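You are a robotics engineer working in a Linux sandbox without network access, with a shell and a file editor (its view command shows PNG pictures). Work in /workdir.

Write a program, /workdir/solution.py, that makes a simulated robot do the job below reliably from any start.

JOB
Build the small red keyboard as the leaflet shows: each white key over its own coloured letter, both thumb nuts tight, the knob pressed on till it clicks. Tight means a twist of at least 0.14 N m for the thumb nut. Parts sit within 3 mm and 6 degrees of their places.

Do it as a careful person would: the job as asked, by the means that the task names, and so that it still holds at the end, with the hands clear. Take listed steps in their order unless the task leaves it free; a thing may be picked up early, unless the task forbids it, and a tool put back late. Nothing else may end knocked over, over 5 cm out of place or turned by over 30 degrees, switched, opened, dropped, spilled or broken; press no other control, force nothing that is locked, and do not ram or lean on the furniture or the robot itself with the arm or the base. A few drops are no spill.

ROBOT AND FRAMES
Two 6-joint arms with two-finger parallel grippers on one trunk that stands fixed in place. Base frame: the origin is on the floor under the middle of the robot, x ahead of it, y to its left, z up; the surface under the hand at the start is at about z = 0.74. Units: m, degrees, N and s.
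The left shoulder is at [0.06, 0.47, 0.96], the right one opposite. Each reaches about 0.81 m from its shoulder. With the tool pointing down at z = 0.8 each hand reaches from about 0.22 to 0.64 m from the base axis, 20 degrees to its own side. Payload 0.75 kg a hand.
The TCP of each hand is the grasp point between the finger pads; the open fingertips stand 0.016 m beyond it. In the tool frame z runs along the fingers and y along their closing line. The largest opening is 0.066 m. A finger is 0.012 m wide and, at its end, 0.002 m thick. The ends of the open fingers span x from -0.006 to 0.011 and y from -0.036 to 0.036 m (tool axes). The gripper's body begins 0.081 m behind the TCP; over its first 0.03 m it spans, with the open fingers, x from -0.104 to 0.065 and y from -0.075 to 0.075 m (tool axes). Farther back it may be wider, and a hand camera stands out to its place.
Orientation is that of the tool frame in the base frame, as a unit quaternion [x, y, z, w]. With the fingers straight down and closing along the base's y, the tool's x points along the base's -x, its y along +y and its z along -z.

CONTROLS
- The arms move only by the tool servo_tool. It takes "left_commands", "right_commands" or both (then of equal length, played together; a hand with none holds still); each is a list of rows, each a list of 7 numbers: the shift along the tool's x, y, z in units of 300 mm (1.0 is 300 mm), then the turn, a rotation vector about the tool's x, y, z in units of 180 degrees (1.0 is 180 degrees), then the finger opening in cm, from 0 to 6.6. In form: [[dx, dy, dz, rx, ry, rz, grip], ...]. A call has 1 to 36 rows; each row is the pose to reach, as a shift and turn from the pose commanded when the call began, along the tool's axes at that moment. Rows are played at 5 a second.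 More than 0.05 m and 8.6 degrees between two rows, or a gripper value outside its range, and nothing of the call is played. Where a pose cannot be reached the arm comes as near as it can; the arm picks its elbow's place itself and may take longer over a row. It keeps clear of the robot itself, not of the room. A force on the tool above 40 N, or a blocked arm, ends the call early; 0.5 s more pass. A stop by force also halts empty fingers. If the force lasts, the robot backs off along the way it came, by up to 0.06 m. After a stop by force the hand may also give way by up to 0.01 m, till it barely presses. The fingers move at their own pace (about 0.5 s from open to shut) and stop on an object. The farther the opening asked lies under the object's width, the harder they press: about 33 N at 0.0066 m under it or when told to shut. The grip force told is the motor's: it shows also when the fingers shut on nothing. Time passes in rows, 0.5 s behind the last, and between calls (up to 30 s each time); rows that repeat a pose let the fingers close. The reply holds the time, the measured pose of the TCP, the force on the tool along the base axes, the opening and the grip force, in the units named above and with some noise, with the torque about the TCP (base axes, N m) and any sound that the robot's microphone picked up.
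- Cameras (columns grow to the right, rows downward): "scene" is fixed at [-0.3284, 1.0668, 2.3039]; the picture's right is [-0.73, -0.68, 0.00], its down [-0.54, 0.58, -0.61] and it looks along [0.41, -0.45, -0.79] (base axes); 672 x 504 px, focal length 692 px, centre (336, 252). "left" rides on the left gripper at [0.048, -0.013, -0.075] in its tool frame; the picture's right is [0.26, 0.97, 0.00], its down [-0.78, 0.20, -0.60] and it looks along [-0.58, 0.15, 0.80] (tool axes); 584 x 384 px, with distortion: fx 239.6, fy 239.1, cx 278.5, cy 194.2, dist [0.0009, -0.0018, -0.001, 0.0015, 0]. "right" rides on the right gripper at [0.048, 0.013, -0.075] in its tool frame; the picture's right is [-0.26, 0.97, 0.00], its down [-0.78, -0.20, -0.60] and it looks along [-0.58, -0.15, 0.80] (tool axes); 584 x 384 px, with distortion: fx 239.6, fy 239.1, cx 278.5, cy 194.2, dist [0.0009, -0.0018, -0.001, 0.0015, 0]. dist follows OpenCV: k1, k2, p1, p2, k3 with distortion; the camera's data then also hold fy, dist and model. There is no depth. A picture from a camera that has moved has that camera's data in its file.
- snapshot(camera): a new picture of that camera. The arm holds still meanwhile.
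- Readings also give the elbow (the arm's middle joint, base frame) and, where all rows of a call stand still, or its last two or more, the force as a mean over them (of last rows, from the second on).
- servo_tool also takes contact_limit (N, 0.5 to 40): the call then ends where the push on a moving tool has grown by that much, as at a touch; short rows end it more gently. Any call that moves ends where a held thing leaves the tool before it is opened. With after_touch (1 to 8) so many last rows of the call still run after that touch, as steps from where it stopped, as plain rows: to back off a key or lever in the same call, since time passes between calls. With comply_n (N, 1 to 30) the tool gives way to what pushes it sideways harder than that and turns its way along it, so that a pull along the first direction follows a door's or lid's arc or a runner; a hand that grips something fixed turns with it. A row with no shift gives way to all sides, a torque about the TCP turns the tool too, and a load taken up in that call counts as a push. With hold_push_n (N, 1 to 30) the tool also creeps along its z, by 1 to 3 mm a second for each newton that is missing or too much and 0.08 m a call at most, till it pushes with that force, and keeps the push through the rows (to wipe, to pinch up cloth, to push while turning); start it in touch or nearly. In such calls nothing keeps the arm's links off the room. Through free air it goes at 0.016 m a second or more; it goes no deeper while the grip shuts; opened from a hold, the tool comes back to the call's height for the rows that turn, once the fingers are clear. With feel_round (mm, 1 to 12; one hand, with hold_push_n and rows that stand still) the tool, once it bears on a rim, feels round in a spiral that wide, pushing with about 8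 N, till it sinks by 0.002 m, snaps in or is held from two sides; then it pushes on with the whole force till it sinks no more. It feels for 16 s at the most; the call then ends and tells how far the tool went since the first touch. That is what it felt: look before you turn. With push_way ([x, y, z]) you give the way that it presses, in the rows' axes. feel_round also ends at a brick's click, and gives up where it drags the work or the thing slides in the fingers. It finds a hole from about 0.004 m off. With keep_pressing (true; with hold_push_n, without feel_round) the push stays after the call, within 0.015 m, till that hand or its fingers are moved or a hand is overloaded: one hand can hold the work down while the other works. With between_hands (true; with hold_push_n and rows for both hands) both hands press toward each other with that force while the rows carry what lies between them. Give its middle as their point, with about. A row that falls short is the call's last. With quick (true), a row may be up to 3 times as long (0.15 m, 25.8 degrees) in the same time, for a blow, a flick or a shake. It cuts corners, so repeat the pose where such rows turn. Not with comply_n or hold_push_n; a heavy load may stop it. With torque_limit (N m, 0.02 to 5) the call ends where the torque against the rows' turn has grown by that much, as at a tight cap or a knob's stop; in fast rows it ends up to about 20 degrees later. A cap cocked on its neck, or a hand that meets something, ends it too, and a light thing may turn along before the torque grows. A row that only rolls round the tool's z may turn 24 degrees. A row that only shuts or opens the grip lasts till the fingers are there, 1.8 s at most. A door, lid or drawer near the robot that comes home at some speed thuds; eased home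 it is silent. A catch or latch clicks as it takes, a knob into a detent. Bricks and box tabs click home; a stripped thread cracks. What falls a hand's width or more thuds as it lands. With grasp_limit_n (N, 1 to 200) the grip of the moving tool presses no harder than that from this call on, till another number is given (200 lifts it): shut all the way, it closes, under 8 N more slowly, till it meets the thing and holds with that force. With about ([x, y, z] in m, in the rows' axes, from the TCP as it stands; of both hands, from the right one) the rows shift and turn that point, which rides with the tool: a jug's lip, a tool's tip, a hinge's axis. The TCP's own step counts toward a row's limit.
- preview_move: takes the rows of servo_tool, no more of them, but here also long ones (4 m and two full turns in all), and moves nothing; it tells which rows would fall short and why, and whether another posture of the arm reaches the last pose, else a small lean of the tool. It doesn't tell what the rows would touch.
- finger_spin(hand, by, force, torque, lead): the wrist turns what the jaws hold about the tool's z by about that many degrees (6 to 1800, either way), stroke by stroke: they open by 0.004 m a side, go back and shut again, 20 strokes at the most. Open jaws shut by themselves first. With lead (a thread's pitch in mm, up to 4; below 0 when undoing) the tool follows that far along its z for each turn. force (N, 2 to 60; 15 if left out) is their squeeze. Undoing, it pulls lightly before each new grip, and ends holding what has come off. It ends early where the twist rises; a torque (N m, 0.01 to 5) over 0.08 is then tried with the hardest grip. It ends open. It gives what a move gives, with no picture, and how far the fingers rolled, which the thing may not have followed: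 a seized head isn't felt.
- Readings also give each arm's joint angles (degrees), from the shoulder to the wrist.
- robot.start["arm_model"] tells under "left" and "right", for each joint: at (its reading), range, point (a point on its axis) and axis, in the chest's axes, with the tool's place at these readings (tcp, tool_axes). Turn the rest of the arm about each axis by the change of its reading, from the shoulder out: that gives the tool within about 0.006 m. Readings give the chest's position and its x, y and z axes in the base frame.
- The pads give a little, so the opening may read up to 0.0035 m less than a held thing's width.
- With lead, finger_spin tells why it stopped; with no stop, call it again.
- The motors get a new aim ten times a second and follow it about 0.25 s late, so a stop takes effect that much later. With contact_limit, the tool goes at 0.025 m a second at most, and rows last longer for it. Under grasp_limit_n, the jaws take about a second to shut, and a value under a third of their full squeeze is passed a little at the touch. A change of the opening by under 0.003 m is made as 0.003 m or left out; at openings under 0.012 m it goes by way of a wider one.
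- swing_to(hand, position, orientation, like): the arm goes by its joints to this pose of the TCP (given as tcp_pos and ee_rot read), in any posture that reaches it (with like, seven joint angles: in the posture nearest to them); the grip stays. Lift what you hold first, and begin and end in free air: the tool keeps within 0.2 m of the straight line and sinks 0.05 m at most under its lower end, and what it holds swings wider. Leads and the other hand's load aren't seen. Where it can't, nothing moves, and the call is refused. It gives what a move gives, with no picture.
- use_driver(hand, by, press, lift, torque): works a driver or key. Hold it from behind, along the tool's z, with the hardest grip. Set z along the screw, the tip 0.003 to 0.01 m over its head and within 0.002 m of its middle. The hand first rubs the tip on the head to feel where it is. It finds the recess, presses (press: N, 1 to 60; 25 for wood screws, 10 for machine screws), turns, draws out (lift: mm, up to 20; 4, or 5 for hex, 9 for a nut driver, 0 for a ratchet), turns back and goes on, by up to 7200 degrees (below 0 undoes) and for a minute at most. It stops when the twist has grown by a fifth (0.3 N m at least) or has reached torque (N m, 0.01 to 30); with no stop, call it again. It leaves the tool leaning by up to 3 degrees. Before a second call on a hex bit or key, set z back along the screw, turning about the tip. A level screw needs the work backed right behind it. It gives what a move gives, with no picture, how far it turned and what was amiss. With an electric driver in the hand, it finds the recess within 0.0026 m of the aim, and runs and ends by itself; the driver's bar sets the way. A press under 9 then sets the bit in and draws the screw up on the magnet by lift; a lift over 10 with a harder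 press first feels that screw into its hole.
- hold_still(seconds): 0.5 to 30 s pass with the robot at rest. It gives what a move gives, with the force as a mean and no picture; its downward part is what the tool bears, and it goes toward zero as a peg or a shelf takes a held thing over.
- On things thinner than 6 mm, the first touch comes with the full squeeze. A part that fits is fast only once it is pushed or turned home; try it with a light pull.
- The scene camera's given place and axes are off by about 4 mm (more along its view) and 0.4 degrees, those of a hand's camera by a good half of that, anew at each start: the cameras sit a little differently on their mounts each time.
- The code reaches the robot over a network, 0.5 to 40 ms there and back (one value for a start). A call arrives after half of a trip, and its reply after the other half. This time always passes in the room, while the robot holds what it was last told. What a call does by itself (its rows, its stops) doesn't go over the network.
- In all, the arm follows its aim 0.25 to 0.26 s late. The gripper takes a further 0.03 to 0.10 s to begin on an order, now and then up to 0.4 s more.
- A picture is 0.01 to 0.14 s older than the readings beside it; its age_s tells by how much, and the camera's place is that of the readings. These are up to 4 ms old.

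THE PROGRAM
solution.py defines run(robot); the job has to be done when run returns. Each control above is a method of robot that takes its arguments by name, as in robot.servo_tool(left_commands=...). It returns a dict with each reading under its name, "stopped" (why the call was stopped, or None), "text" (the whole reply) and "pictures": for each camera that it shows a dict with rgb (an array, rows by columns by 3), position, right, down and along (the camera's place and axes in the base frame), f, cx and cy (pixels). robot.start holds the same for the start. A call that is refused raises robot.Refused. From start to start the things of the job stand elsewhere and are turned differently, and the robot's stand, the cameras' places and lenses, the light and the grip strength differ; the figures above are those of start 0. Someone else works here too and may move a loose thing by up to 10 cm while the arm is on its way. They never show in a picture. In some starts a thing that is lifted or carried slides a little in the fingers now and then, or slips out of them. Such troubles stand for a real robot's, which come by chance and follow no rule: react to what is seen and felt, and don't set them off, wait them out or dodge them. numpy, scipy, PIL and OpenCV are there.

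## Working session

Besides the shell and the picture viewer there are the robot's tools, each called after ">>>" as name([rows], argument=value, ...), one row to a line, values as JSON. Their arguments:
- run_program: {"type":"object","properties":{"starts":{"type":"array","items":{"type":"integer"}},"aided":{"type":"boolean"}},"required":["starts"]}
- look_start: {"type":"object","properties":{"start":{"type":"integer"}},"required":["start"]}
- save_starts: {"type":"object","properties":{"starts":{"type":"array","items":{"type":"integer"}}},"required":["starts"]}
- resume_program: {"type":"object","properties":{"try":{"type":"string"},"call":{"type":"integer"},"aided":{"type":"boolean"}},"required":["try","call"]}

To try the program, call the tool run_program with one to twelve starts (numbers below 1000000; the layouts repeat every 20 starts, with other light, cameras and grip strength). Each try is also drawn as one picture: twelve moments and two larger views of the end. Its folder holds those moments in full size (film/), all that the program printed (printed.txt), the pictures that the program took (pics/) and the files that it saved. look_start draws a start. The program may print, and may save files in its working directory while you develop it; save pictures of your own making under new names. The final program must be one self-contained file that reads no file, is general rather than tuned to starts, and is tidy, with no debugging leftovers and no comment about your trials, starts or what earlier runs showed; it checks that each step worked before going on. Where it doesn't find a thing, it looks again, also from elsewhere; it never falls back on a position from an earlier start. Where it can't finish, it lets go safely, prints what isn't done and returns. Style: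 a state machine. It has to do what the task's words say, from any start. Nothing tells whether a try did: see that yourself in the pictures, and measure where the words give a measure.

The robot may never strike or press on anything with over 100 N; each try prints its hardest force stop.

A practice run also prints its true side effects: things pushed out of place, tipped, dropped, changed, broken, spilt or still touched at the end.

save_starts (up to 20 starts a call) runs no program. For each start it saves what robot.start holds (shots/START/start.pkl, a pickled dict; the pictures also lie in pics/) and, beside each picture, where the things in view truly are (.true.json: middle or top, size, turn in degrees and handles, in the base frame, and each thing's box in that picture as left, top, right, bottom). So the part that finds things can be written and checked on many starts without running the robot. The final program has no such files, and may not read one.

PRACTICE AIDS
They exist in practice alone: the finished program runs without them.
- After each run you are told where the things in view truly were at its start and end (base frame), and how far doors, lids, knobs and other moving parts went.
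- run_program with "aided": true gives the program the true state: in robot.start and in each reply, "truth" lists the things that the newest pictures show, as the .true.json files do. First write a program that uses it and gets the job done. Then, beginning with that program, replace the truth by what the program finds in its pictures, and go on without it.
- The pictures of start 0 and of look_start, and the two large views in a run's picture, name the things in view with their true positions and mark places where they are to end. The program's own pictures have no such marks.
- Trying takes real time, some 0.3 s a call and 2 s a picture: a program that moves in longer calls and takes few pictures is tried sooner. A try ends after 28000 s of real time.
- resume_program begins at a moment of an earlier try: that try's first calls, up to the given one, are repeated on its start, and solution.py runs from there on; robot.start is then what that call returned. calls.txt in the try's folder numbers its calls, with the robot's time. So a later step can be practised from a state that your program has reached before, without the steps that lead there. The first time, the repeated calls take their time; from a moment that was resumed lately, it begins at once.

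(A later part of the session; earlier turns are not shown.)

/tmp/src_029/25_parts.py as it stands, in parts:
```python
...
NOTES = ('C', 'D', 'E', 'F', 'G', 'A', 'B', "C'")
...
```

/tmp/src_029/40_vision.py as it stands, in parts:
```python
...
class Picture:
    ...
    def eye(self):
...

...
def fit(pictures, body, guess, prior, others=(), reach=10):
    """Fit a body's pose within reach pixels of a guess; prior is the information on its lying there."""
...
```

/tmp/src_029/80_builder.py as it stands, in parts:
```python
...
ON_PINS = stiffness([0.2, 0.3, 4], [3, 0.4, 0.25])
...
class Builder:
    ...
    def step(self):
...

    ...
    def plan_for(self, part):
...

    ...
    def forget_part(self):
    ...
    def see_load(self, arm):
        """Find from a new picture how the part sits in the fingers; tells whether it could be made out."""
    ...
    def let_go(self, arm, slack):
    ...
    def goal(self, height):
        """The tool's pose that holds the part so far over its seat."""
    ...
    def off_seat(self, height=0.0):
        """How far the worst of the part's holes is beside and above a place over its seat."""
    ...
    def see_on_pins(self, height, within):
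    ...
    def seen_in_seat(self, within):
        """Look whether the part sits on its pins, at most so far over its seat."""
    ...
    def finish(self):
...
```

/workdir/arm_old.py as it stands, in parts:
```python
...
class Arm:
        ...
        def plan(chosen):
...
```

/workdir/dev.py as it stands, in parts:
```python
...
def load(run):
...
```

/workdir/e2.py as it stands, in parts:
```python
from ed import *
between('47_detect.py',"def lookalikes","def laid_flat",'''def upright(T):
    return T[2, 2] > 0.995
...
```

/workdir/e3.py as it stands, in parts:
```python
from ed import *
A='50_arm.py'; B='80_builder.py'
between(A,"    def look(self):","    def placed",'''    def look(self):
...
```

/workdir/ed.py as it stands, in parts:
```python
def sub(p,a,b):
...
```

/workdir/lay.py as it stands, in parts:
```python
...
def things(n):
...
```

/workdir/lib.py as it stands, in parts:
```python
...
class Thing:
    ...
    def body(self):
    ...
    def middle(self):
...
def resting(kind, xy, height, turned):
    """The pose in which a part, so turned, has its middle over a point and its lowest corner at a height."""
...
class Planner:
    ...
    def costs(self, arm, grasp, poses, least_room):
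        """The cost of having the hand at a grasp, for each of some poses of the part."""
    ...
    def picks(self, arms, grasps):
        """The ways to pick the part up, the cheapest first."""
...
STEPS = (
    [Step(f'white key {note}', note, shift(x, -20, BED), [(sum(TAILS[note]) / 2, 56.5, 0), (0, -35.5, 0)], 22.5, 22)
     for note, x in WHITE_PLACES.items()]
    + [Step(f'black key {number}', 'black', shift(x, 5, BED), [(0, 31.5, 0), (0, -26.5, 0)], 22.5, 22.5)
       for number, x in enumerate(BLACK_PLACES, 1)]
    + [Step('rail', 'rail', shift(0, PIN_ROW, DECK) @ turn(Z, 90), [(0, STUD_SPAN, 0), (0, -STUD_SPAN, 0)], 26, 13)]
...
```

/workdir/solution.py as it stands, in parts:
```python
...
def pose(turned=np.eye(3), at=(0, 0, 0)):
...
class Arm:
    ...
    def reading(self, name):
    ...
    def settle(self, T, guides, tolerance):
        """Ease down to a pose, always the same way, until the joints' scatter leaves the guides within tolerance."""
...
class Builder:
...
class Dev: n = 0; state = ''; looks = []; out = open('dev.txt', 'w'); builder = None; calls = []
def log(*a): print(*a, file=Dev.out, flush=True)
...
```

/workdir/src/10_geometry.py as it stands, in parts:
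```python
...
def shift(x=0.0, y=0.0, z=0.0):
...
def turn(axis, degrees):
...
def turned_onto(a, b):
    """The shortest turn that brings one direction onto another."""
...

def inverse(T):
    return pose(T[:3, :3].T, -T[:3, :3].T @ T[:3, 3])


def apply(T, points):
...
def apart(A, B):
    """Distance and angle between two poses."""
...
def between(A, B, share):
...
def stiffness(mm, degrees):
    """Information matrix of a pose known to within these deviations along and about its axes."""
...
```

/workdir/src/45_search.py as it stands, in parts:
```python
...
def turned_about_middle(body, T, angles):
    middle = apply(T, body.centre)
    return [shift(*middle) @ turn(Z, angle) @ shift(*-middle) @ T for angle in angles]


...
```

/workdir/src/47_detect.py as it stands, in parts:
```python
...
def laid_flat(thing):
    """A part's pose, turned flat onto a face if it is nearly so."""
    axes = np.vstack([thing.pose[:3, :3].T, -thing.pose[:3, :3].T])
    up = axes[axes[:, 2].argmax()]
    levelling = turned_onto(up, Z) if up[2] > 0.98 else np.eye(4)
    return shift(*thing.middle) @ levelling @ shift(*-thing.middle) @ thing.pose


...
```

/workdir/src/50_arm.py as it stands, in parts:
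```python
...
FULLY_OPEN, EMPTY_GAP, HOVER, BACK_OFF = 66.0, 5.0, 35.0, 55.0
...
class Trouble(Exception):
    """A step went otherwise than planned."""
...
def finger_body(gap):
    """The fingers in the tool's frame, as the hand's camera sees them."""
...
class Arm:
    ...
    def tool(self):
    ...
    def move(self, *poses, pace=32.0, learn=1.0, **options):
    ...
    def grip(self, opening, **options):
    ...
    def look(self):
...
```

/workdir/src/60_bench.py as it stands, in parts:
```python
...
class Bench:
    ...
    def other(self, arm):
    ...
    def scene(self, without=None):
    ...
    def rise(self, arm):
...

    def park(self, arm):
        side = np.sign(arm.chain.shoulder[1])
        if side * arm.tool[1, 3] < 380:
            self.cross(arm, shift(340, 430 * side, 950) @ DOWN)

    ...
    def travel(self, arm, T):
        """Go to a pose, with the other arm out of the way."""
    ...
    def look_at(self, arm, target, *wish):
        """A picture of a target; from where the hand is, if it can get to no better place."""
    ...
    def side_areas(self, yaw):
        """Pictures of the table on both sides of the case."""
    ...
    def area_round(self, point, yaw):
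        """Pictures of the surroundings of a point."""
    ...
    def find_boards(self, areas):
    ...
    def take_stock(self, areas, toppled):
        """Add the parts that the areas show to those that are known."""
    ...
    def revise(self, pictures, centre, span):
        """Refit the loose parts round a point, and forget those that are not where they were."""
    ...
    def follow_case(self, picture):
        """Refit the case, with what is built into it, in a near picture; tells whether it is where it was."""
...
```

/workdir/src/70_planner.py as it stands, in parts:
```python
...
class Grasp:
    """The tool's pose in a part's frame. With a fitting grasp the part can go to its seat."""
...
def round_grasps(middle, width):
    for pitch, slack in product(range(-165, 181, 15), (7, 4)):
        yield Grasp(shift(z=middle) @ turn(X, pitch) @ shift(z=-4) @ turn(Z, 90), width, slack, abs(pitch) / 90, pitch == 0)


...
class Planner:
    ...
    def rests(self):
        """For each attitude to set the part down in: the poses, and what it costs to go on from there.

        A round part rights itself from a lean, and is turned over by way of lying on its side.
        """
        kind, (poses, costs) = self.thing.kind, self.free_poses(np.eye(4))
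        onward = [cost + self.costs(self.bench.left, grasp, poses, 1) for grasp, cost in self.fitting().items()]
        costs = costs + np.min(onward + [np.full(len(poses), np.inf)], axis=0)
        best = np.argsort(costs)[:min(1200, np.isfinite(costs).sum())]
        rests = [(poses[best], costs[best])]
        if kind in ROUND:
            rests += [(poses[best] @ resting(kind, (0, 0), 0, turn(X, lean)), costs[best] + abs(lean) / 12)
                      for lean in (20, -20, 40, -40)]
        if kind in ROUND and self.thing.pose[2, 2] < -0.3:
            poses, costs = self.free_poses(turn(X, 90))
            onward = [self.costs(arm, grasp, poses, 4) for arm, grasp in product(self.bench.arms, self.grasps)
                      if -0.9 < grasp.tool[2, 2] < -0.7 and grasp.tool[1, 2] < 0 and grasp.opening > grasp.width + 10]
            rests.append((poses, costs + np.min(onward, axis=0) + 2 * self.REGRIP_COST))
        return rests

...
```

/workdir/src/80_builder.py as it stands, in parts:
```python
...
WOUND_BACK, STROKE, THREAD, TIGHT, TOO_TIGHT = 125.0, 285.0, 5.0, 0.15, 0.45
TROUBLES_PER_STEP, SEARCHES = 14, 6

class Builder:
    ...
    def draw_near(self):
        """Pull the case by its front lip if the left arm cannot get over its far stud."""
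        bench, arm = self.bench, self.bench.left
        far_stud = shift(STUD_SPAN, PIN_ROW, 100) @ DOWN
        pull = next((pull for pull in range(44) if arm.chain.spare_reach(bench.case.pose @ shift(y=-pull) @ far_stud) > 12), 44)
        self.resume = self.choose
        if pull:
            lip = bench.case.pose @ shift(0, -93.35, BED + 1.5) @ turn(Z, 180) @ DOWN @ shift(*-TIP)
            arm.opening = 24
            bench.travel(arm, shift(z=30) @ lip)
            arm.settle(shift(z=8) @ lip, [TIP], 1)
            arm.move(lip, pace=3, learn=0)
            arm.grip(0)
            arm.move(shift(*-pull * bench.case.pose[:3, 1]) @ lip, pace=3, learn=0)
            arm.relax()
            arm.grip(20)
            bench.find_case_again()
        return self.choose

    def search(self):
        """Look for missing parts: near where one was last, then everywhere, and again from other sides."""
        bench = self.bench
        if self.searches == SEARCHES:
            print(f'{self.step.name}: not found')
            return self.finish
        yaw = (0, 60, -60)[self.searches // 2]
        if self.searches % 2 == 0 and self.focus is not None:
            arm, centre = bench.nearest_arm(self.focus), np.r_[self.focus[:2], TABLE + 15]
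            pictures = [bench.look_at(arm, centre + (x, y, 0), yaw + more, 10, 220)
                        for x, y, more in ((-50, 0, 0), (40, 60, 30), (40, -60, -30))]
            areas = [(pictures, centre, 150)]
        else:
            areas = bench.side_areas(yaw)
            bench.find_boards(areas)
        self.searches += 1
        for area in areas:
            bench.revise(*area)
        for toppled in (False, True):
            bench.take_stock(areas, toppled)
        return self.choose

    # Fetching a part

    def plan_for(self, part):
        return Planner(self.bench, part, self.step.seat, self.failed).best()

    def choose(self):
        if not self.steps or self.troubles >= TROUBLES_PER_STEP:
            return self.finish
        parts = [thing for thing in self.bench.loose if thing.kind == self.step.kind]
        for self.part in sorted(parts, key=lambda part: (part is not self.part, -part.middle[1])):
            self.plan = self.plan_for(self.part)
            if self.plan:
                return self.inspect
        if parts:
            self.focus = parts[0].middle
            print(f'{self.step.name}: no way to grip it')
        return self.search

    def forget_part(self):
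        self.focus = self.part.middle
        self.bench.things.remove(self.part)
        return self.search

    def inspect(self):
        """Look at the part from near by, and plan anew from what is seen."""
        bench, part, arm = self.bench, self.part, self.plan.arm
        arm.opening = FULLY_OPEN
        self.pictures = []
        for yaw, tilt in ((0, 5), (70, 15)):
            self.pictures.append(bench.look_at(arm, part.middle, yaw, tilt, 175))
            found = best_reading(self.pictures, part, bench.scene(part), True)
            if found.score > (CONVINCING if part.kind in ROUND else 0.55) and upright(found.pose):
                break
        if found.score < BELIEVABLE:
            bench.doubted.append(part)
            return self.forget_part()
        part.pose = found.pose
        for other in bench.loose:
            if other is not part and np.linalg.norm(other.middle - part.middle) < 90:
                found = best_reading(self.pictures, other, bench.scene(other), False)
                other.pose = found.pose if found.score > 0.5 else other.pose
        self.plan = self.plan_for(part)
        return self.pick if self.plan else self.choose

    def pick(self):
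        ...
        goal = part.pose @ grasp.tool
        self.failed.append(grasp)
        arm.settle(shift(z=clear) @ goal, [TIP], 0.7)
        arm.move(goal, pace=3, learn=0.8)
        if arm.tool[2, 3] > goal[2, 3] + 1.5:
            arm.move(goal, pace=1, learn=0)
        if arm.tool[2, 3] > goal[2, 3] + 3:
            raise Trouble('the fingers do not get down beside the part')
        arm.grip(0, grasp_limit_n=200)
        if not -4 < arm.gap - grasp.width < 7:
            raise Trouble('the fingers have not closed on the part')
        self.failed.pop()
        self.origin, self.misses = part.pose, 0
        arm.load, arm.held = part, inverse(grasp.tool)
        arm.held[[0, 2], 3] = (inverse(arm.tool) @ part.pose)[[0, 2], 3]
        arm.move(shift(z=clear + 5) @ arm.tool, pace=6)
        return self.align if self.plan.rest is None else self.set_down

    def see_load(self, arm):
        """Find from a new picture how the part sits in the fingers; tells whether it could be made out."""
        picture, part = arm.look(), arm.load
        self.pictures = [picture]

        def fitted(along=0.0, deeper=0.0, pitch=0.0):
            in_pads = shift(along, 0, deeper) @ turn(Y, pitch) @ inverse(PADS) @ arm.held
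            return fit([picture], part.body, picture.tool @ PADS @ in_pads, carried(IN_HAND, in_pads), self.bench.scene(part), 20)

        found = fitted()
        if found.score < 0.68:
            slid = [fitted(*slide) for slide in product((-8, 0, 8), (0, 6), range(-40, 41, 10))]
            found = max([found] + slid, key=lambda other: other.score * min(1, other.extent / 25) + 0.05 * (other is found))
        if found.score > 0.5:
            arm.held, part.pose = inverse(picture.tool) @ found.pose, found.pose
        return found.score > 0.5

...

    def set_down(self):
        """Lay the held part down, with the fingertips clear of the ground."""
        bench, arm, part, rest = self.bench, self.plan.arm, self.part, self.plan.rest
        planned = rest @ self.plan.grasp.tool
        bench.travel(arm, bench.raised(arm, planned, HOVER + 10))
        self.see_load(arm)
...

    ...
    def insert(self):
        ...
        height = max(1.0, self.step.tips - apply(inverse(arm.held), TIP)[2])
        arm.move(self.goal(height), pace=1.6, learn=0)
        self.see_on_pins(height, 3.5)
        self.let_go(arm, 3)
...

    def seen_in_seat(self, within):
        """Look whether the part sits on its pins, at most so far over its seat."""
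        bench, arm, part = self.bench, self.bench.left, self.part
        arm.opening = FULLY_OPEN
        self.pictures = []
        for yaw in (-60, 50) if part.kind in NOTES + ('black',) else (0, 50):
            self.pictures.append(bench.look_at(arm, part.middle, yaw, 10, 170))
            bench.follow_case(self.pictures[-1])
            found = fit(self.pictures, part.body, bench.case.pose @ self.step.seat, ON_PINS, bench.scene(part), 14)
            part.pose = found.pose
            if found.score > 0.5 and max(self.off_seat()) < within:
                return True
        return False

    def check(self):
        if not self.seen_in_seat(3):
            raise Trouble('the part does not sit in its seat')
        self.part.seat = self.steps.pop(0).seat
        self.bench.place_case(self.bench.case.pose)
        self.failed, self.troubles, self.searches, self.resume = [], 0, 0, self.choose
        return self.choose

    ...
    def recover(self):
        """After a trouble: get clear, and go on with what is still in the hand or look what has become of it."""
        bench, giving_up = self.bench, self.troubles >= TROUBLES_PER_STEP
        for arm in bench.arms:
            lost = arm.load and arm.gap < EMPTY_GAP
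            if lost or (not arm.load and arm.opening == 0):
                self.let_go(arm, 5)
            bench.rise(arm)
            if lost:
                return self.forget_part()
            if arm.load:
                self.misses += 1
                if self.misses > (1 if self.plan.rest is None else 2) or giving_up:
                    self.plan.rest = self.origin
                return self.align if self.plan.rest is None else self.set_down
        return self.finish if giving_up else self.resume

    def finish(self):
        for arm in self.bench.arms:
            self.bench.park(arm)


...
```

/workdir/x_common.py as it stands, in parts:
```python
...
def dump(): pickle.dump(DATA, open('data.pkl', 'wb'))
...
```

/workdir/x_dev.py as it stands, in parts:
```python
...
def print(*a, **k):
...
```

```bash
cd /workdir; cat x_dev.py mkd.sh dev.py ed.py t_ho.py t_plan.py; ls; ls runs | tail -30
```

```text
# development harness: logs, light records of pictures, saved states
import pickle, time, traceback, sys, types, copy, functools, os
np.set_printoptions(precision=1, suppress=True, linewidth=170)
RESUME = RESUME_PATH
ONLY = ONLY_KINDS
class Dev: n = 0; state = ''; looks = []; out = open('dev.txt', 'w'); builder = None; calls = []
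def log(*a): print(*a, file=Dev.out, flush=True)
def tw(T): t = to_twist(T); return np.r_[t[:3], np.degrees(t[3:])]
class Recorder:
    def __init__(s, robot): s.robot, s.start, s.Refused = robot, robot.start, robot.Refused
    def __getattr__(s, name):
        if name.startswith('__'): raise AttributeError(name)
        def call(**kw):
            t = time.time(); r = getattr(s.robot, name)(**kw); Dev.n += 1
            Dev.calls.append((Dev.n, Dev.state, name, kw, {k: v for k, v in r.items() if k not in ('pictures', 'text')}, time.time() - t))
            if r.get('heard') or r.get('stopped'): log('      [%d]' % Dev.n, r.get('heard', ''), (r.get('stopped') or '')[:130])
            return r
        return call
    def __reduce__(s): return (str, ('robot',))
def share_module():
    mod = types.ModuleType(__name__); mod.__dict__.update(globals()); sys.modules[__name__] = mod
def _get(s): d = dict(s.__dict__); d['rgb'] = s.rgb.astype('u1'); return d
def _set(s, d): s.__dict__.update(d); s.rgb = d['rgb'].astype('f4')
Picture.__getstate__, Picture.__setstate__ = _get, _set
def wrap(cls, name, before=None, after=None):
    f = getattr(cls, name) if cls else globals()[name]
    @functools.wraps(f)
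    def g(*a, **k):
        m = before(*a, **k) if before else None
        r = f(*a, **k)
        if after: after(m, r, *a, **k)
        return r
    setattr(cls, name, g) if cls else globals().__setitem__(name, g)
def note_look(m, p, arm):
    B = Dev.builder.bench
    Dev.looks.append(dict(n=Dev.n, state=Dev.state, side=arm.side, camera=p.camera, tool=p.tool, gap=arm.gap, case=B.case.pose, things=[(t.kind, t.pose, t.seat is not None) for t in B.things], part=Dev.builder.part and (Dev.builder.part.kind, Dev.builder.part.pose)))
wrap(Arm, 'look', after=note_look)
def enter(name):
    def before(b):
        Dev.state = name
        if name in ('choose', 'draw_near', 'search', 'survey', 'recover', 'run_down', 'tighten', 'thread', 'press', 'finish', 'align', 'find_nut'):
            share_module(); c = copy.copy(b); c.pictures = None; c.bench = copy.copy(b.bench); c.resume = b.resume.__name__
            if name != 'survey': c.bench.sightings = []
            pickle.dump((c, name), open(f'state_{Dev.n}.pkl', 'wb'))
        log('%d %s%s' % (Dev.n, name.upper(), ' ' + b.step.name if name == 'choose' and b.steps else ''))
    return before
for _n in [n for n in 'calibrate survey draw_near search choose inspect pick set_down align insert check press thread find_nut run_down tighten recover give_up finish review regrip'.split() if hasattr(Builder, n)]: wrap(Builder, _n, enter(_n))
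def note_plan(m, pl, b, part):
    if pl is None: return log('    no plan', part.kind, part.middle)
    log('    plan', part.kind, part.middle, 'tilt %.0f' % degrees_between(part.pose[:3, 2], Z), pl.arm.side, 'cost %.1f' % pl.cost, 'tips', apply(pl.grasp.tool, TIP), 'pitch %.0f' % degrees_between(pl.grasp.tool[:3, 2], -Z), 'open %.0f' % pl.grasp.opening, '' if pl.rest is None else 'rest %s tilt %.0f' % (pl.rest[:3, 3], degrees_between(pl.rest[:3, 2], Z)))
wrap(Builder, 'plan_for', after=note_plan)
wrap(Arm, 'settle', lambda *a: Dev.n, lambda m, r, arm, T, g, tol: log('    settle %d calls %.2f' % (Dev.n - m, arm.off(T, g))))
wrap(Arm, 'grip', after=lambda m, r, arm, o, **k: o == 0 and Dev.state == 'pick' and log('    gap %.1f' % arm.gap, 'at', tw(inverse(Dev.builder.part.pose @ Dev.builder.plan.grasp.tool) @ arm.tool)))
def note_fit(m, f, pictures, body, guess, *a, **k):
    who = sys._getframe(2).f_code.co_name
    who = 'see_load' if who == 'fitted' and sys._getframe(3).f_code.co_name == 'see_load' and 'found' not in sys._getframe(3).f_locals else who
    if who in ('see_load', 'follow_case', 'seen_in_seat', 'review'): log('    [%d] %s %.2f/%d' % (Dev.n, who, f.score, f.extent), tw(inverse(guess) @ f.pose))
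wrap(None, 'fit', after=note_fit)
def note_part(m, f, pictures, kind, guess, *a, **k):
    if sys._getframe(2).f_code.co_name == 'pick': log('    [%d] hover %.2f/%d' % (Dev.n, f.score, f.extent), tw(inverse(guess) @ f.pose))
wrap(None, 'fit_part', after=note_part)
def note_reading(m, f, pictures, thing, scene, doubting):
    if sys._getframe(2).f_code.co_name == 'inspect' and doubting: log('    [%d] seen %.2f/%d' % (Dev.n, f.score, f.extent), tw(inverse(thing.pose) @ f.pose))
wrap(None, 'best_reading', after=note_reading)
wrap(Builder, 'see_load', after=lambda m, r, b, arm: log('    held', r, tw(inverse(b.plan.grasp.tool) @ inverse(arm.held))))
wrap(Builder, 'off_seat', after=lambda m, r, *a: log('    off seat', np.array(r)))
wrap(Builder, 'stroke', None, lambda m, r, b, *a: log('    [%d] stroke' % Dev.n, np.array(a), 'turned %.0f' % (a[0] - np.degrees(b.bench.left.joints[5])), r, 'tips', apply(inverse(b.bench.case.pose @ b.step.seat) @ b.bench.left.tool, TIP)))
wrap(Bench, 'take_stock', lambda B, *a: list(B.things), lambda m, r, B, *a: log('    stock', len(B.things), [(t.kind, t.middle.round().astype(int).tolist(), int(degrees_between(t.pose[:3, 2], Z))) for t in B.things if t not in m]))
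wrap(Bench, 'revise', lambda B, *a: list(B.things), lambda m, r, B, *a: log('    forgot', [t.kind for t in m if t not in B.things]))
wrap(Bench, 'sight_keys', after=lambda m, r, B, *a: log('    offsets', [np.degrees(x.offsets) for x in B.arms], len(B.sightings)))
_print = print
def print(*a, **k):
    if 'file' not in k: _print('!!!', Dev.n, *a, file=Dev.out, flush=True)
    else: _print(*a, **k)
def run(robot):
    rec = Recorder(robot); t = time.time(); c = time.process_time()
    try:
        if RESUME:
            share_module(); b, name = pickle.load(open('/workdir/runs/' + RESUME, 'rb')); Dev.n = int(RESUME.split('_')[-1][:-4])
            b.robot = rec; b.resume = getattr(b, b.resume); b.steps = [s for s in STEPS if s.name in [q.name for q in b.steps]]; b.failed = []; b.__dict__.setdefault('misses', 0)
            for a in b.bench.arms: a.robot = rec; a.read(robot.start)
            b.calibrate = getattr(b, name)
        else:
            b = Builder(rec); b.steps = [s for s in b.steps if ONLY is None or s.kind in ONLY]
        Dev.builder = b; b.run()
    except BaseException: log(traceback.format_exc()); _print(traceback.format_exc()[-500:])
    finally:
        pickle.dump(Dev.looks, open('looks.pkl', 'wb')); pickle.dump(Dev.calls, open('calls.pkl', 'wb'))
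        _print('sim %.0f' % Dev.calls[-1][4].get('time_s', 0), 'calls', Dev.n, 'real %.0f cpu %.0f' % (time.time() - t, time.process_time() - c), 'left', len(b.steps), 'troubles', open('dev.txt').read().count('!!!') - 1)
#!/bin/bash
# development build; optional argument: a saved state to resume from; ONLY="'rail','nut'" limits the steps
cd /workdir; R=None; [ -n "$1" ] && R="'$1'"; O=None; [ -n "$ONLY" ] && O="($ONLY,)"; (cat src/[0-9]*.py; sed "s#RESUME_PATH#$R#; s#ONLY_KINDS#$O#" x_dev.py) > solution.py; python -c "import ast;ast.parse(open('solution.py').read())"; python -m pyflakes solution.py 2>/dev/null | head
import glob,pickle,sys,time,json
_src=''.join(open(f).read() for f in sorted(glob.glob('/workdir/src/[0-9]*.py')))
open('/workdir/lib.py','w').write(_src)
from lib import *
np.set_printoptions(precision=2, suppress=True, linewidth=170)
from mont import mont
def read_camera(p): return pose(Rotation.from_matrix(np.array([p['right'],p['down'],p['along']]).T).as_matrix(),np.array(p['position'])*1000)
def read_tool(r,side): return pose(Rotation.from_quat(r[side+'_ee_rot']).as_matrix(),np.array(r[side+'_tcp_pos'])*1000)
def mm(T): T=T.copy(); T[:3,3]*=1000; return T
def tw(T): t=to_twist(T); return np.r_[t[:3],np.degrees(t[3:])]
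def draw(pic,things,others=(),s=2,gamma=0.75,box=None,label=None):
    im=cv2.resize(((np.clip(pic.rgb[...,::-1],0,255)/255)**gamma*255).astype('u1'),None,fx=s,fy=s,interpolation=cv2.INTER_CUBIC)
    for i,(b,T) in enumerate(things):
        e=Edges(pic,b,T,list(things[:i])+list(things[i+1:])+list(others),3)
        if not len(e.points): continue
        m,sure=attraction(e.places,e.strengths,0.8)
        for p,su in zip(e.pixels,sure):
            cv2.circle(im,tuple(int(round(x*16)) for x in (p+.5)*s-.5),int(8*s**.5),(0,255,0) if su>0.5 else (0,0,255),-1,cv2.LINE_AA,4)
    if pic.size[1]==384: im=np.ascontiguousarray(im[::-1,::-1])
    if box: im=np.ascontiguousarray(im[int(box[1]*s):int(box[3]*s),int(box[0]*s):int(box[2]*s)])
    if label is not None: cv2.putText(im,str(label),(5,20),0,0.6,(0,255,255),2)
    return im
def sheet(ims,name='v/a.png',cols=2): mont(ims,'/workdir/'+name,1,cols,rot=False)
def param_fit(make,par,items,iters=8,sig=2.0,verbose=True):
    """items: dicts with pics, T, prior, others, key. make(par,key)->Body. Joint fit of par and poses."""
    par=dict(par); names=list(par); p0=np.array([par[n] for n in names]); keys={it['key'] for it in items}
    for k in range(iters):
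        B={key:make(par,key) for key in keys}; dB={}
        for key in keys:
            d=[]
            for n in names:
                b=make({**par,n:par[n]+1e-4},key)
                d.append((b.points-B[key].points)/1e-4 if b.points.shape==B[key].points.shape else 0*B[key].points)
            dB[key]=np.array(d)
        H=np.eye(len(names))/sig**2; g=-(np.array([par[n] for n in names])-p0)/sig**2; sp=max(0.8,2.0*0.7**k); back=[]; sc=[]
        for it in items:
            it.setdefault('anchor',it['T']); A=np.zeros((6+len(names),)*2); b=np.zeros(6+len(names)); fo=ex=1e-9
            for pic in it['pics']:
                e=Edges(pic,B[it['key']],it['T'],it.get('others',()),np.ceil(2*sp+1))
                if not len(e.points): continue
                m,su=attraction(e.places,e.strengths,sp); J=e.jacobian(it['T']); J=np.c_[J,np.einsum('nj,pnj->np',J[:,:3],dB[it['key']][:,e.index])]
                w=e.weight*su/0.7**2; A+=J.T@(J*w[:,None]); b+=J.T@(w*m); fo+=e.weight@su; ex+=e.weight.sum()
            A[:6,:6]+=it['prior']; b[:6]-=it['prior']@to_twist(inverse(it['anchor'])@it['T']); Ai=np.linalg.inv(A[:6,:6])
            H+=A[6:,6:]-A[6:,:6]@Ai@A[:6,6:]; g+=b[6:]-A[6:,:6]@Ai@b[:6]; back.append((Ai,A[:6,6:],b[:6])); it['score']=fo/ex
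        d=np.linalg.solve(H,g)*1.3
        for n,x in zip(names,d): par[n]+=x
        for it,(Ai,A,b) in zip(items,back): it['T']=it['T']@from_twist(Ai@(b-A@d))
    sd=np.sqrt(np.diag(np.linalg.inv(H)))
    if verbose: print(' '.join('%s=%.2f(%.2f)'%(n,par[n],s) for n,s in zip(names,sd))); print('scores',np.array([it['score'] for it in items]))
    return par
def finger_blocks(gap,m=2.5):
    out=[]
    for sg in (1,-1):
        y=lambda a,b:sorted((sg*(gap/2+a),sg*(gap/2+b)))
        out.append(Piece(rectangle(-17-m,25+m,*y(2,27+m),-58),rectangle(3-m,12+m,*y(-m,2+m),16+m),'finger',edges=None))
        out.append(Piece(rectangle(-17-m,34,*y(3.5,27+m),-58),rectangle(0,31,*y(1.5,27+m),-38),'finger',edges=None))
        out.append(Piece(rectangle(-20,25,*y(4,27+m),-90),rectangle(-17-m,25,*y(4,27+m),-58),'finger',edges=None))
    return Body(out)
import os
class Rb: pass
def load(run):
    log=pickle.load(open(f'/workdir/runs/{run}/log.pkl','rb')); f=f'/workdir/runs/{run}/data.pkl'
    return log,(pickle.load(open(f,'rb')) if os.path.exists(f) else None)
def picture_of(log,d):
    data=list(log[d['i']][2]['pictures'].values())[0]
    p=Picture(data,d['camera'],[(finger_body(d['gap']),d['tool'])]); p.tool=d['tool']; return p
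sys.modules['<run_path>']=sys.modules['lib']
def survey(run):
    log,D=load(run); B=pickle.load(open(glob.glob(f'/workdir/runs/{run}/state_*.pkl')[0],'rb'))['B']
    P=[picture_of(log,d) for d in D if d['tag']=='survey']
    for p,d in zip(P,D): p.side=d['side']
    return log,B,P
def bgr(c,gamma=.75): return ((np.clip(c[...,::-1],0,255)/255)**gamma*255).astype('u1')
def _set(s, d): s.__dict__.update(d); s.rgb = d['rgb'].astype('f4')
Picture.__setstate__=_set
def state(run,k=-1): return pickle.load(open(sorted(glob.glob(f'/workdir/runs/{run}/state_*.pkl'),key=lambda f:int(f.split('_')[-1][:-4]))[k],'rb'))
def looks(run): return {d['n']:d for d in pickle.load(open(f'/workdir/runs/{run}/looks.pkl','rb'))}
def calls(run): return {c[0]:c for c in pickle.load(open(f'/workdir/runs/{run}/calls.pkl','rb'))}
def pic(run,n,L=None):
    L=L or looks(run); d=L[n]; fs=sorted(glob.glob(f'/workdir/runs/{run}/pics/*.png'),key=lambda f:int(os.path.basename(f).split('_')[0])); f=fs[list(L).index(n)-len(L)][:-4]; j=json.load(open(f+'.json')); j['rgb']=cv2.imread(f+'.png')[...,::-1]
    p=Picture(j,d['camera'],[(finger_body(d['gap']),d['tool'])]); p.tool=d['tool']; p.d=d; p.case=Thing('case',d['case']); p.things=[Thing(k,T) for k,T,s in d['things']]
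    for t,(k,T,s) in zip(p.things,d['things']): t.seat=inverse(d['case'])@T if s else None
    p.part=d['part'] and min([t for t in p.things if t.kind==d['part'][0]] or [Thing(*d['part'])],key=lambda t:np.linalg.norm(t.pose-d['part'][1])); return p
def raw_pic(run,n,L):
    fs=sorted(glob.glob(f'/workdir/runs/{run}/pics/*.png'),key=lambda f:int(os.path.basename(f).split('_')[0])); f=fs[list(L).index(n)-len(L)][:-4]; j=json.load(open(f+'.json')); j['rgb']=cv2.imread(f+'.png')[...,::-1]; return j
def fake_bench(start):
    r=Rb(); r.start=pickle.load(open(f'/workdir/shots/{start}/start.pkl','rb')); return Bench(r),r
def sub(p,a,b):
    p='/workdir/'+(p if p.startswith('x_') else 'src/'+p); s=open(p).read(); assert s.count(a)==1,(p,a,s.count(a)); open(p,'w').write(s.replace(a,b))
def between(p,a,b,new):
    """replace from the start of a up to (not including) b"""
    p='/workdir/'+(p if p.startswith('x_') else 'src/'+p); s=open(p).read(); assert s.count(a)==1,(p,a,s.count(a)); i=s.index(a); j=s.index(b,i+1) if b else len(s); open(p,'w').write(s[:i]+new+s[j:])
from dev import *
B=pickle.load(open('/tmp/bench%s.pkl'%sys.argv[1],'rb'))
for kind,roll in [(k,r) for k in sys.argv[2].split(',') for r in (90,-90,180)]:
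  for th in [t for t in B.things if t.kind==kind][:3]:
    keep=th.pose; st=[s for s in STEPS if s.kind==kind][0]
    th.pose=resting(kind,th.middle[:2],746,turn(Z,heading(th.pose[:3,1])-90)@turn(Y,roll)); t=time.time()
    pl=Planner(B,th,st.seat,[]).best()
    if pl is None: print(kind,roll,th.middle.round(),'NONE')
    else:
        o=pl.onward; s='%s %d %s %s %.1f y%d p%d'%(kind,roll,th.middle.round(),pl.arm.side,pl.cost,apply(pl.grasp.tool,TIP)[1],np.degrees(np.arcsin(pl.grasp.tool[1,2])))
        if o: print(s,'y%d'%apply(o.grasp.tool,TIP)[1],np.degrees(pl.arm.posture(pl.rest@pl.grasp.tool)).round(),np.degrees(o.arm.posture(pl.rest@o.grasp.tool)).round(),o.rest[:2,3].round(),'%.0fs'%(time.time()-t))
        else: print(s,'rest tilt',degrees_between(pl.rest[:3,2],Z).round())
    th.pose=keep
from dev import *
import lay
def upgrade(B):
    B.doubted=[]; B.case.seat=None
    for a in B.arms: a.load=None; a.held=np.eye(4)
def stock(n):
    B,A,_=pickle.load(open(f'/tmp/ref{n}.pkl','rb')); upgrade(B); t=time.time()
    areas=[([p for p in A if p.arm is arm],apply(B.case.pose,(x,0,0)),220) for arm,x in zip(B.arms,(-320,320))]
    B.take_stock(areas,False); t1=time.time()-t; k=len(B.things); B.find_boards(areas); t2=time.time()-t; B.take_stock(areas,True)
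    print(n,k,len(B.things),len(B.boards),'%.0f %.0f %.0f'%(t1,t2,time.time()-t),[tw(inverse(B.case.pose)@b.pose)[[0,1,5]].round().tolist() for b in B.boards],[(t.kind,int(degrees_between(t.pose[:3,2],Z))) for t in B.things if t.pose[2,2]<.995])
    B.sightings=[]; pickle.dump(B,open(f'/tmp/bench{n}.pkl','wb'))
if __name__=='__main__':
    for n in map(int,sys.argv[1:]): stock(n)
arm0.py
arm_old.py
ba.py
base0.py
cal0.py
casefit.pkl
casefit2.pkl
dev.py
e1.py
e2.py
e3.py
ed.py
fing0.py
frame.pkl
keyfit.pkl
kin0.py
lay.py
lib.py
mk.sh
mkd.sh
mont.py
o2.py
o3.py
ortho.py
pics
rec.py
runs
sfm.py
sfm_obs.pkl
sfm_res.pkl
sh.py
shots
sight.pkl
solution.py
src
start0
t_b.py
t_b2.py
t_b3.py
t_b4.py
t_bk.py
t_board.py
t_built.py
t_c.py
t_cal.py
t_cal2.py
t_cal3.py
t_cal4.py
t_cal5.py
t_cal6.py
t_case.py
t_case2.py
t_ck.py
t_col.py
t_dd.py
t_dd2.py
t_det.py
t_ease.py
t_exp.py
t_f.py
t_f2.py
t_find.py
t_flip.py
t_held.py
t_ho.py
t_hole.py
t_id.py
t_ins.py
t_keys.py
t_lag.py
t_m2.py
t_m3.py
t_mos.py
t_n.py
t_n2.py
t_nd.py
t_nu.py
t_p8.py
t_plan.py
t_plan2.py
t_r.py
t_r2.py
t_rc.py
t_rc2.py
t_rc3.py
t_ref.py
t_res.py
t_rl.py
t_rough.py
t_sd.py
t_seat.py
t_show.py
t_st.py
t_tq.py
t_tr.py
t_v.py
t_v2.py
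t_v3.py
t_v4.py
up.py
v
x_common.py
x_dev.py
x_fine.py
x_id.py
x_keys.py
x_nut1.py
x_nut2.py
x_nut3.py
x_nut4.py
x_survey.py
024_start9
025_start10
025_start11
026_start0
026_start1
026_start2
026_start3
026_start4
026_start5
026_start6
026_start7
027_start0
027_start1
027_start2
027_start3
027_start4
027_start7
028_start7
029_start100
029_start101
029_start105
029_start106
029_start108
029_start109
029_start112
029_start113
029_start115
029_start116
029_start117
029_start119
```

```bash
cd /workdir; cat > /tmp/e1.py <<'EOF'
from ed import *
f='80_builder.py'
between(f,'''        yaw = (0, 60, -60)[self.searches // 2]''','''    # Fetching a part''','''        yaw = (0, 60, -60)[self.searches // 2]
        if self.searches % 2 == 0 and self.focus is not None:
            areas = [bench.area_round(self.focus, yaw)]
        else:
            areas = bench.side_areas(yaw)
            bench.find_boards(areas)
            areas.append(bench.area_round(bench.case.middle, yaw))
        self.searches += 1
        for area in areas:
            bench.revise(*area)
        bench.take_stock(areas + [(pictures, centre + 27 * Z, span) for pictures, centre, span in areas], True)
        return self.choose

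''')
between(f,'''    def choose(self):''','''    def forget_part(self):''','''    def from_seat(self):
        """From the part's middle to where that is to be."""
        return self.part.middle - apply(self.bench.case.pose @ self.step.seat, self.part.body.centre)

    def choose(self):
        """Take the next part; one that lies on the case comes before others of its kind."""
        if not self.steps or self.troubles >= TROUBLES_PER_STEP:
            return self.finish
        parts = [thing for thing in self.bench.loose if thing.kind == self.step.kind]
        parts = list(filter(self.bench.on_case, parts)) or parts
        for self.part in sorted(parts, key=lambda part: (part is not self.part, -part.middle[1])):
            if np.linalg.norm(self.from_seat() * (1, 1, 0.4 if self.step.kind == 'nut' else 1)) < 4:
                return self.find_nut if self.step.kind == 'nut' else self.check
            self.plan = self.plan_for(self.part)
            if self.plan:
                return self.inspect
        if parts:
            self.focus = parts[0].middle
            print(f'{self.step.name}: no way to grip it')
        return self.search

''')
between(f,'''        arm.grip(0, grasp_limit_n=200)''','''    def see_load''','''        self.close_on_part(arm, grasp)
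        self.failed.pop()
        self.origin, self.misses = part.pose, 0
        arm.move(shift(z=clear + 5) @ arm.tool, pace=6)
        return self.carry_on()

    def close_on_part(self, arm, grasp):
        arm.grip(0, grasp_limit_n=200)
        if not -4 < arm.gap - grasp.width < 7:
            raise Trouble('the fingers have not closed on the part')
        arm.load, arm.held = self.part, inverse(grasp.tool)
        arm.held[[0, 2], 3] = (inverse(arm.tool) @ self.part.pose)[[0, 2], 3]

    def carry_on(self):
        return self.align if self.plan.rest is None else self.hand_over if self.plan.onward else self.set_down

''')
sub(f,'''    def set_down(self):''','''    def hand_over(self):
        """Hold the part out in the air, and take it by its top with the other hand."""
        bench, part, onward = self.bench, self.part, self.plan.onward
        giver, taker, grasp = self.plan.arm, onward.arm, onward.grasp
        bench.travel(giver, self.plan.rest @ self.plan.grasp.tool)
        self.see_load(giver)
        taker.opening = grasp.opening
        taker.move(part.pose @ grasp.tool @ shift(z=-BACK_OFF))
        found = fit([taker.look()], part.body, part.pose, stiffness(4, 2), [(finger_body(giver.gap), giver.tool)], 20)
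        if found.score < 0.4:
            raise Trouble('the part is not to be seen in the other hand')
        taker.move(found.pose @ grasp.tool @ shift(z=-25), pace=6)
        taker.move(found.pose @ grasp.tool, pace=3, learn=0)
        part.pose = found.pose
        self.close_on_part(taker, grasp)
        self.plan, self.origin, self.misses = onward, onward.rest, 0
        self.let_go(giver, 7)
        bench.get_clear(giver)
        return self.set_down

    def set_down(self):''')
sub(f,'''        arm.move(self.goal(height), pace=1.6, learn=0)
        self.see_on_pins(height, 3.5)''','''        arm.move(self.goal(self.step.over - ENTRY), pace=1.6, learn=0)
        if self.off_seat(self.step.over - ENTRY)[1] > 2.5:
            raise Trouble('the part has not found its way in')
        arm.move(self.goal(height), pace=1.6, learn=0)
        self.see_on_pins(height, 3.5)''')
sub(f,'''TROUBLES_PER_STEP, SEARCHES = 14, 6''','''ENTRY = 8.0
TROUBLES_PER_STEP, SEARCHES = 14, 6''')
between(f,'''    def seen_in_seat(self, within):''','''        self.part.seat = self.steps.pop(0).seat''','''    def seen_in_seat(self, within):
        """Look at a slant whether the part sits on its pins, at most so far over its seat."""
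        bench, arm, part = self.bench, self.bench.left, self.part
        arm.opening = FULLY_OPEN
        self.pictures = []
        for yaw in (-60, 50, -20) if part.kind in NOTES + ('black',) else (0, 50, -50):
            seat = bench.case.pose @ self.step.seat
            self.pictures.append(bench.look_at(arm, apply(seat, part.body.centre), yaw, -15, 170))
            bench.follow_case(self.pictures[-1])
            found = fit(self.pictures, part.body, bench.case.pose @ self.step.seat, ON_PINS, bench.scene(part), 14)
            part.pose = found.pose
            if found.score > 0.5 and self.off_seat()[0] < 3 and -5 < self.off_seat()[1] < within:
                return True
        self.troubles += 1
        print(f'{self.step.name}: not seen in its seat')
        return False

    def check(self):
        if not self.seen_in_seat(5):
            return self.forget_part()
''')
sub(f,'''            self.resume = self.choose
            return self.forget_part()
        goal, arm.opening''','''            return self.forget_part()
        self.part.seat, self.resume = self.step.seat, self.find_nut
        goal, arm.opening''')
sub(f,'''        self.focus = self.part.middle
        self.bench.things.remove(self.part)''','''        self.focus, self.resume = self.part.middle, self.choose
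        self.bench.things.remove(self.part)''')
between(f,'''        bench, giving_up = self.bench, self.troubles >= TROUBLES_PER_STEP''','''    def finish(self):''','''        bench, giving_up = self.bench, self.troubles >= TROUBLES_PER_STEP
        for arm in sorted(bench.arms, key=lambda arm: arm.load is not None):
            lost = arm.load and arm.gap < EMPTY_GAP
            if lost or (not arm.load and arm.opening == 0):
                self.let_go(arm, 5)
            bench.get_clear(arm)
            if lost and np.linalg.norm(self.from_seat()[:2]) < 10:
                return self.find_nut if self.step.kind == 'nut' else self.check
            if lost:
                return self.forget_part()
            if arm.load:
                self.misses += 1
                if self.misses > 2 or giving_up:
                    self.plan.rest, self.plan.onward = self.origin, None
                return self.carry_on()
        return self.finish if giving_up else self.resume

''')
sub('60_bench.py','''    def park(self, arm):''','''    def get_clear(self, arm):
        """Go up from the table, or back from what the other hand holds."""
        if self.other(arm).load and apart(arm.tool, self.other(arm).tool)[0] < 130:
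            arm.move(arm.tool @ shift(z=-BACK_OFF), pace=6)
        self.rise(arm)

    def park(self, arm):''')
sub('70_planner.py','''    for pitch, slack in product(range(-165, 181, 15), (7, 4)):
        yield Grasp(shift(z=middle) @ turn(X, pitch) @ shift(z=-4) @ turn(Z, 90), width, slack, abs(pitch) / 90, pitch == 0)''',
'''    for pitch, slack in product(range(-165, 181, 15), (7, 4)):
        tips = shift(z=middle) @ turn(X, pitch) @ shift(z=-4 if abs(pitch) < 130 else 0) @ turn(Z, 90)
        yield Grasp(tips, width, slack, abs(pitch) / 90, pitch == 0)''')
sub('70_planner.py','''            rests.append((poses, costs + np.min(onward, axis=0) + 2 * self.REGRIP_COST))''',
'''            costs = costs + np.min(onward, axis=0) + 2 * self.REGRIP_COST
            rests += [(poses @ turned_about(self.thing.body.centre, turn(X, lean)), costs + lean / 12) for lean in (0, 15)]''')
sub('10_geometry.py','''def inverse(T):''','''def turned_about(point, T):
    return shift(*point) @ T @ shift(*-point)


def inverse(T):''')
sub('45_search.py','''    middle = apply(T, body.centre)
    return [shift(*middle) @ turn(Z, angle) @ shift(*-middle) @ T for angle in angles]''','''    return [turned_about(apply(T, body.centre), turn(Z, angle)) @ T for angle in angles]''')
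sub('47_detect.py','''    levelling = turned_onto(up, Z) if up[2] > 0.98 else np.eye(4)
    return shift(*thing.middle) @ levelling @ shift(*-thing.middle) @ thing.pose''','''    return turned_about(thing.middle, turned_onto(up, Z)) @ thing.pose if up[2] > 0.98 else thing.pose''')
sub('x_dev.py','pick set_down align','pick hand_over set_down align')
sub('x_dev.py',"'seen_in_seat', 'review'","'seen_in_seat', 'hand_over'")
EOF
python /tmp/e1.py; export OMP_NUM_THREADS=1 OPENBLAS_NUM_THREADS=1; sed -i 's/apply(B.case.pose,(x,0,0))/apply(B.case.pose,(x,0,BOARD))/' t_plan.py; (python t_ho.py 8 nut,knob > /tmp/ho.txt 2>&1 &) ; time python t_plan.py 8 17 12; cat /tmp/ho.txt
```

```text
8 16 17 2 62 66 88 [[-308.0, 11.0, 10.0], [289.0, 68.0, 5.0]] [("C'", 13), ('F', 89)]
17 17 17 2 64 67 67 [[-297.0, 15.0, -6.0], [327.0, -19.0, -0.0]] []
12 17 17 2 59 62 62 [[-284.0, -15.0, 1.0], [305.0, -4.0, 1.0]] []
nut 90 [ 505. -124.  757.] right 26.6 y-3 p-75 rest tilt 40.0
nut 90 [319. -35. 757.] right 7.5 y-3 p-59 rest tilt 20.0
nut -90 [ 505. -124.  757.] right 9.8 y-3 p-59 rest tilt 20.0
nut -90 [319. -35. 757.] left 6.8 y-3 p-59 rest tilt 20.0
nut 180 [ 505. -124.  753.] NONE
nut 180 [319. -35. 753.] NONE
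knob 90 [ 364. -185.  759.] right 7.3 y3 p75 rest tilt 20.0
knob -90 [ 364. -185.  759.] right 5.8 y-2 p-44 rest tilt 0.0
knob 180 [ 364. -185.  756.] right 15.4 y0 p-30 rest tilt 105.0
real	3m40.660s
user	3m24.602s
sys	0m6.786s
```

```bash
cd /workdir; export OMP_NUM_THREADS=1 OPENBLAS_NUM_THREADS=1; cat > t_ud.py <<'EOF'
from dev import *
B=pickle.load(open('/tmp/bench%s.pkl'%sys.argv[1],'rb'))
for th in [t for t in B.things if t.kind=='nut']:
    st=[s for s in STEPS if s.kind=='nut'][0]; keep=th.pose
    th.pose=resting('nut',th.middle[:2],746,turn(Y,180))
    P=Planner(B,th,st.seat,[]); ch={}
    for pl in P.picks(B.arms,P.grasps): ch.setdefault((pl.arm,pl.grasp),pl)
    ang=lambda g: round(np.degrees(np.arctan2(g.tool[1,2],-g.tool[2,2])))
    print([(pl.arm.side,ang(pl.grasp),round(pl.cost,1)) for pl in ch.values()])
    print([(len(p),np.isfinite(c).sum()) for p,c in P.rests])
    for g in P.grasps[::2]:
        n=[[int(np.isfinite(P.costs(a,g,p,1)).sum()) for a in B.arms] for p,c in P.rests[-2:]]
        if np.sum(n): print(ang(g),n)
    th.pose=keep
EOF
python t_ud.py 8
```

```text
[('right', 150, np.float64(3.0)), ('right', 150, np.float64(3.5)), ('right', 165, np.float64(6.6)), ('right', 165, np.float64(7.1)), ('right', -165, np.float64(8.7)), ('right', -165, np.float64(9.2)), ('right', 180, np.float64(9.8)), ('right', 180, np.float64(10.3))]
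[(211, np.int64(211)), (211, np.int64(211)), (211, np.int64(211)), (211, np.int64(211)), (211, np.int64(211)), (3403, np.int64(0)), (3403, np.int64(0))]
-150 [[0, 0], [77, 302]]
-135 [[77, 302], [351, 1611]]
-120 [[297, 1382], [272, 1815]]
-105 [[304, 1895], [224, 1892]]
-90 [[223, 1891], [259, 1723]]
-75 [[276, 1820], [348, 1604]]
-60 [[347, 1616], [0, 0]]
[('right', 165, np.float64(1.8)), ('right', -165, np.float64(1.8)), ('left', -165, np.float64(1.8)), ('right', 150, np.float64(1.9)), ('right', 180, np.float64(2.0)), ('left', 150, np.float64(2.0)), ('left', 180, np.float64(2.0)), ('left', 165, np.float64(2.1)), ('right', 165, np.float64(2.3)), ('right', -165, np.float64(2.3)), ('left', -165, np.float64(2.3)), ('right', 150, np.float64(2.4)), ('right', 180, np.float64(2.5)), ('left', 150, np.float64(2.5)), ('left', 180, np.float64(2.5)), ('left', 165, np.float64(2.6)), ('right', -150, np.float64(3.1)), ('left', -150, np.float64(3.1)), ('right', -150, np.float64(3.6)), ('left', -150, np.float64(3.6))]
[(500, np.int64(500)), (500, np.int64(500)), (500, np.int64(500)), (500, np.int64(500)), (500, np.int64(500)), (3693, np.int64(0)), (3693, np.int64(0))]
-150 [[0, 0], [135, 375]]
-135 [[135, 375], [463, 1851]]
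-120 [[424, 1626], [490, 2163]]
-105 [[507, 2217], [517, 2213]]
-90 [[517, 2213], [465, 2069]]
-75 [[492, 2176], [510, 1894]]
-60 [[509, 1906], [0, 0]]
```

```bash
cd /workdir; export OMP_NUM_THREADS=1 OPENBLAS_NUM_THREADS=1; cat > /tmp/e2.py <<'EOF'
from ed import *
sub('70_planner.py','if -0.9 < grasp.tool[2, 2] < -0.7 and','if -0.8 < grasp.tool[2, 2] < -0.4 and')
sub('70_planner.py','''            rests += [(poses @ turned_about(self.thing.body.centre, turn(X, lean)), costs + lean / 12) for lean in (0, 15)]''',
'''            rests += [(poses @ turned_about(self.thing.body.centre, turn(X, lean) @ turn(Z, yaw)), costs + lean / 12)
                      for lean, yaw in product((0, 15), (0, 180))]''')
EOF
python /tmp/e2.py; python t_ho.py 8 nut,knob & python t_ho.py 12 nut,knob | grep 180; wait; grep -c "slipped" runs/029_start*/dev.txt; grep -c "PICK" runs/029_start*/dev.txt | cut -d: -f2 | paste -sd+ | bc
```

```text
nut 90 [ 505. -124.  757.] right 26.6 y-3 p-75 rest tilt 40.0
nut 90 [319. -35. 757.] right 7.5 y-3 p-59 rest tilt 20.0
nut -90 [ 505. -124.  757.] right 9.8 y-3 p-59 rest tilt 20.0
nut -90 [319. -35. 757.] left 6.8 y-3 p-59 rest tilt 20.0
nut 180 [ 505. -124.  753.] right 16.1 y0 p29 rest tilt 105.0
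nut 180 [319. -35. 753.] right 14.6 y0 p29 rest tilt 105.0
knob 90 [ 364. -185.  759.] right 7.3 y3 p75 rest tilt 20.0
knob -90 [ 364. -185.  759.] right 5.8 y-2 p-44 rest tilt 0.0
knob 180 [ 364. -185.  756.] right 13.3 y0 p45 rest tilt 90.0
nut 180 [387. -97. 753.] right 14.4 y0 p29 rest tilt 105.0
nut 180 [292. -26. 753.] right 13.2 y0 p-45 rest tilt 90.0
knob 180 [ 319. -116.  756.] right 12.8 y0 p45 rest tilt 90.0
runs/029_start100/dev.txt:0
runs/029_start101/dev.txt:0
runs/029_start105/dev.txt:0
runs/029_start106/dev.txt:0
runs/029_start108/dev.txt:0
runs/029_start109/dev.txt:0
runs/029_start112/dev.txt:0
runs/029_start113/dev.txt:1
runs/029_start115/dev.txt:0
runs/029_start116/dev.txt:0
runs/029_start117/dev.txt:0
runs/029_start119/dev.txt:2bash: bc: command not found
```

```bash
cd /workdir; cat > x_exp.py <<'EOF'
# experiment: capture window of the black keys, extra check views
_insert = Builder.insert
TRIALS = []
def insert(self):
    bench, arm, step = self.bench, self.bench.left, self.step
    if step.kind == 'black' and step.name not in [t['name'] for t in TRIALS]:
        rng = np.random.default_rng(Dev.n); Dev.state = 'trial'
        offs = [(dx + rng.uniform(-.3, .3), 0) for dx in (-1.6, -1.0, -0.4, 0.4, 1.0, 1.6)] + [(0, rng.uniform(-2.8, -1)), (0, rng.uniform(1, 2.8))]
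        for dx, dy in rng.permutation(offs):
            N = shift(*bench.case.pose[:3, :3] @ (dx, dy, 0))
            arm.settle(N @ self.goal(step.over), apply(arm.held, step.holes), 0.45)
            p = arm.look(); n = Dev.n; bench.follow_case(p)
            before = apply(inverse(bench.case.pose) @ self.part.pose, step.holes) - apply(step.seat, step.holes); f0 = np.array(arm.reading('ft_force'))
            arm.move(N @ self.goal(step.over - ENTRY), pace=1.6, learn=0)
            after = apply(inverse(bench.case.pose) @ self.part.pose, step.holes) - apply(step.seat, step.holes); f1 = np.array(arm.reading('ft_force'))
            TRIALS.append(dict(name=step.name, n=n, d=(dx, dy), before=before, after=after, force=f1 - f0, held=arm.held.copy(), grasp=self.plan.grasp.tool))
            log('    trial', np.array([dx, dy]), before[:, :2].ravel(), 'z', after[:, 2], 'f', f1 - f0)
            pickle.dump(TRIALS, open('trials.pkl', 'wb'))
            arm.move(self.goal(step.over + 4), pace=4, learn=0)
        return self.align
    return _insert(self)
Builder.insert = insert
_seen = Builder.seen_in_seat
def seen_in_seat(self, within):
    r = _seen(self, within); bench = self.bench; Dev.state = 'extra'
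    if self.part.kind not in NOTES and self.step.name not in ('black key 2', 'black key 4'):
        for yaw in ((50, -20) if self.part.kind == 'black' else (50, -50))[len(self.pictures) - 1:]:
            bench.look_at(bench.left, apply(bench.case.pose @ self.step.seat, self.part.body.centre), yaw, -15, 170)
    return r
Builder.seen_in_seat = seen_in_seat
EOF
./mkd.sh; cat x_exp.py >> solution.py; python -m pyflakes solution.py
```

```text
python3.13: No module named pyflakes
```

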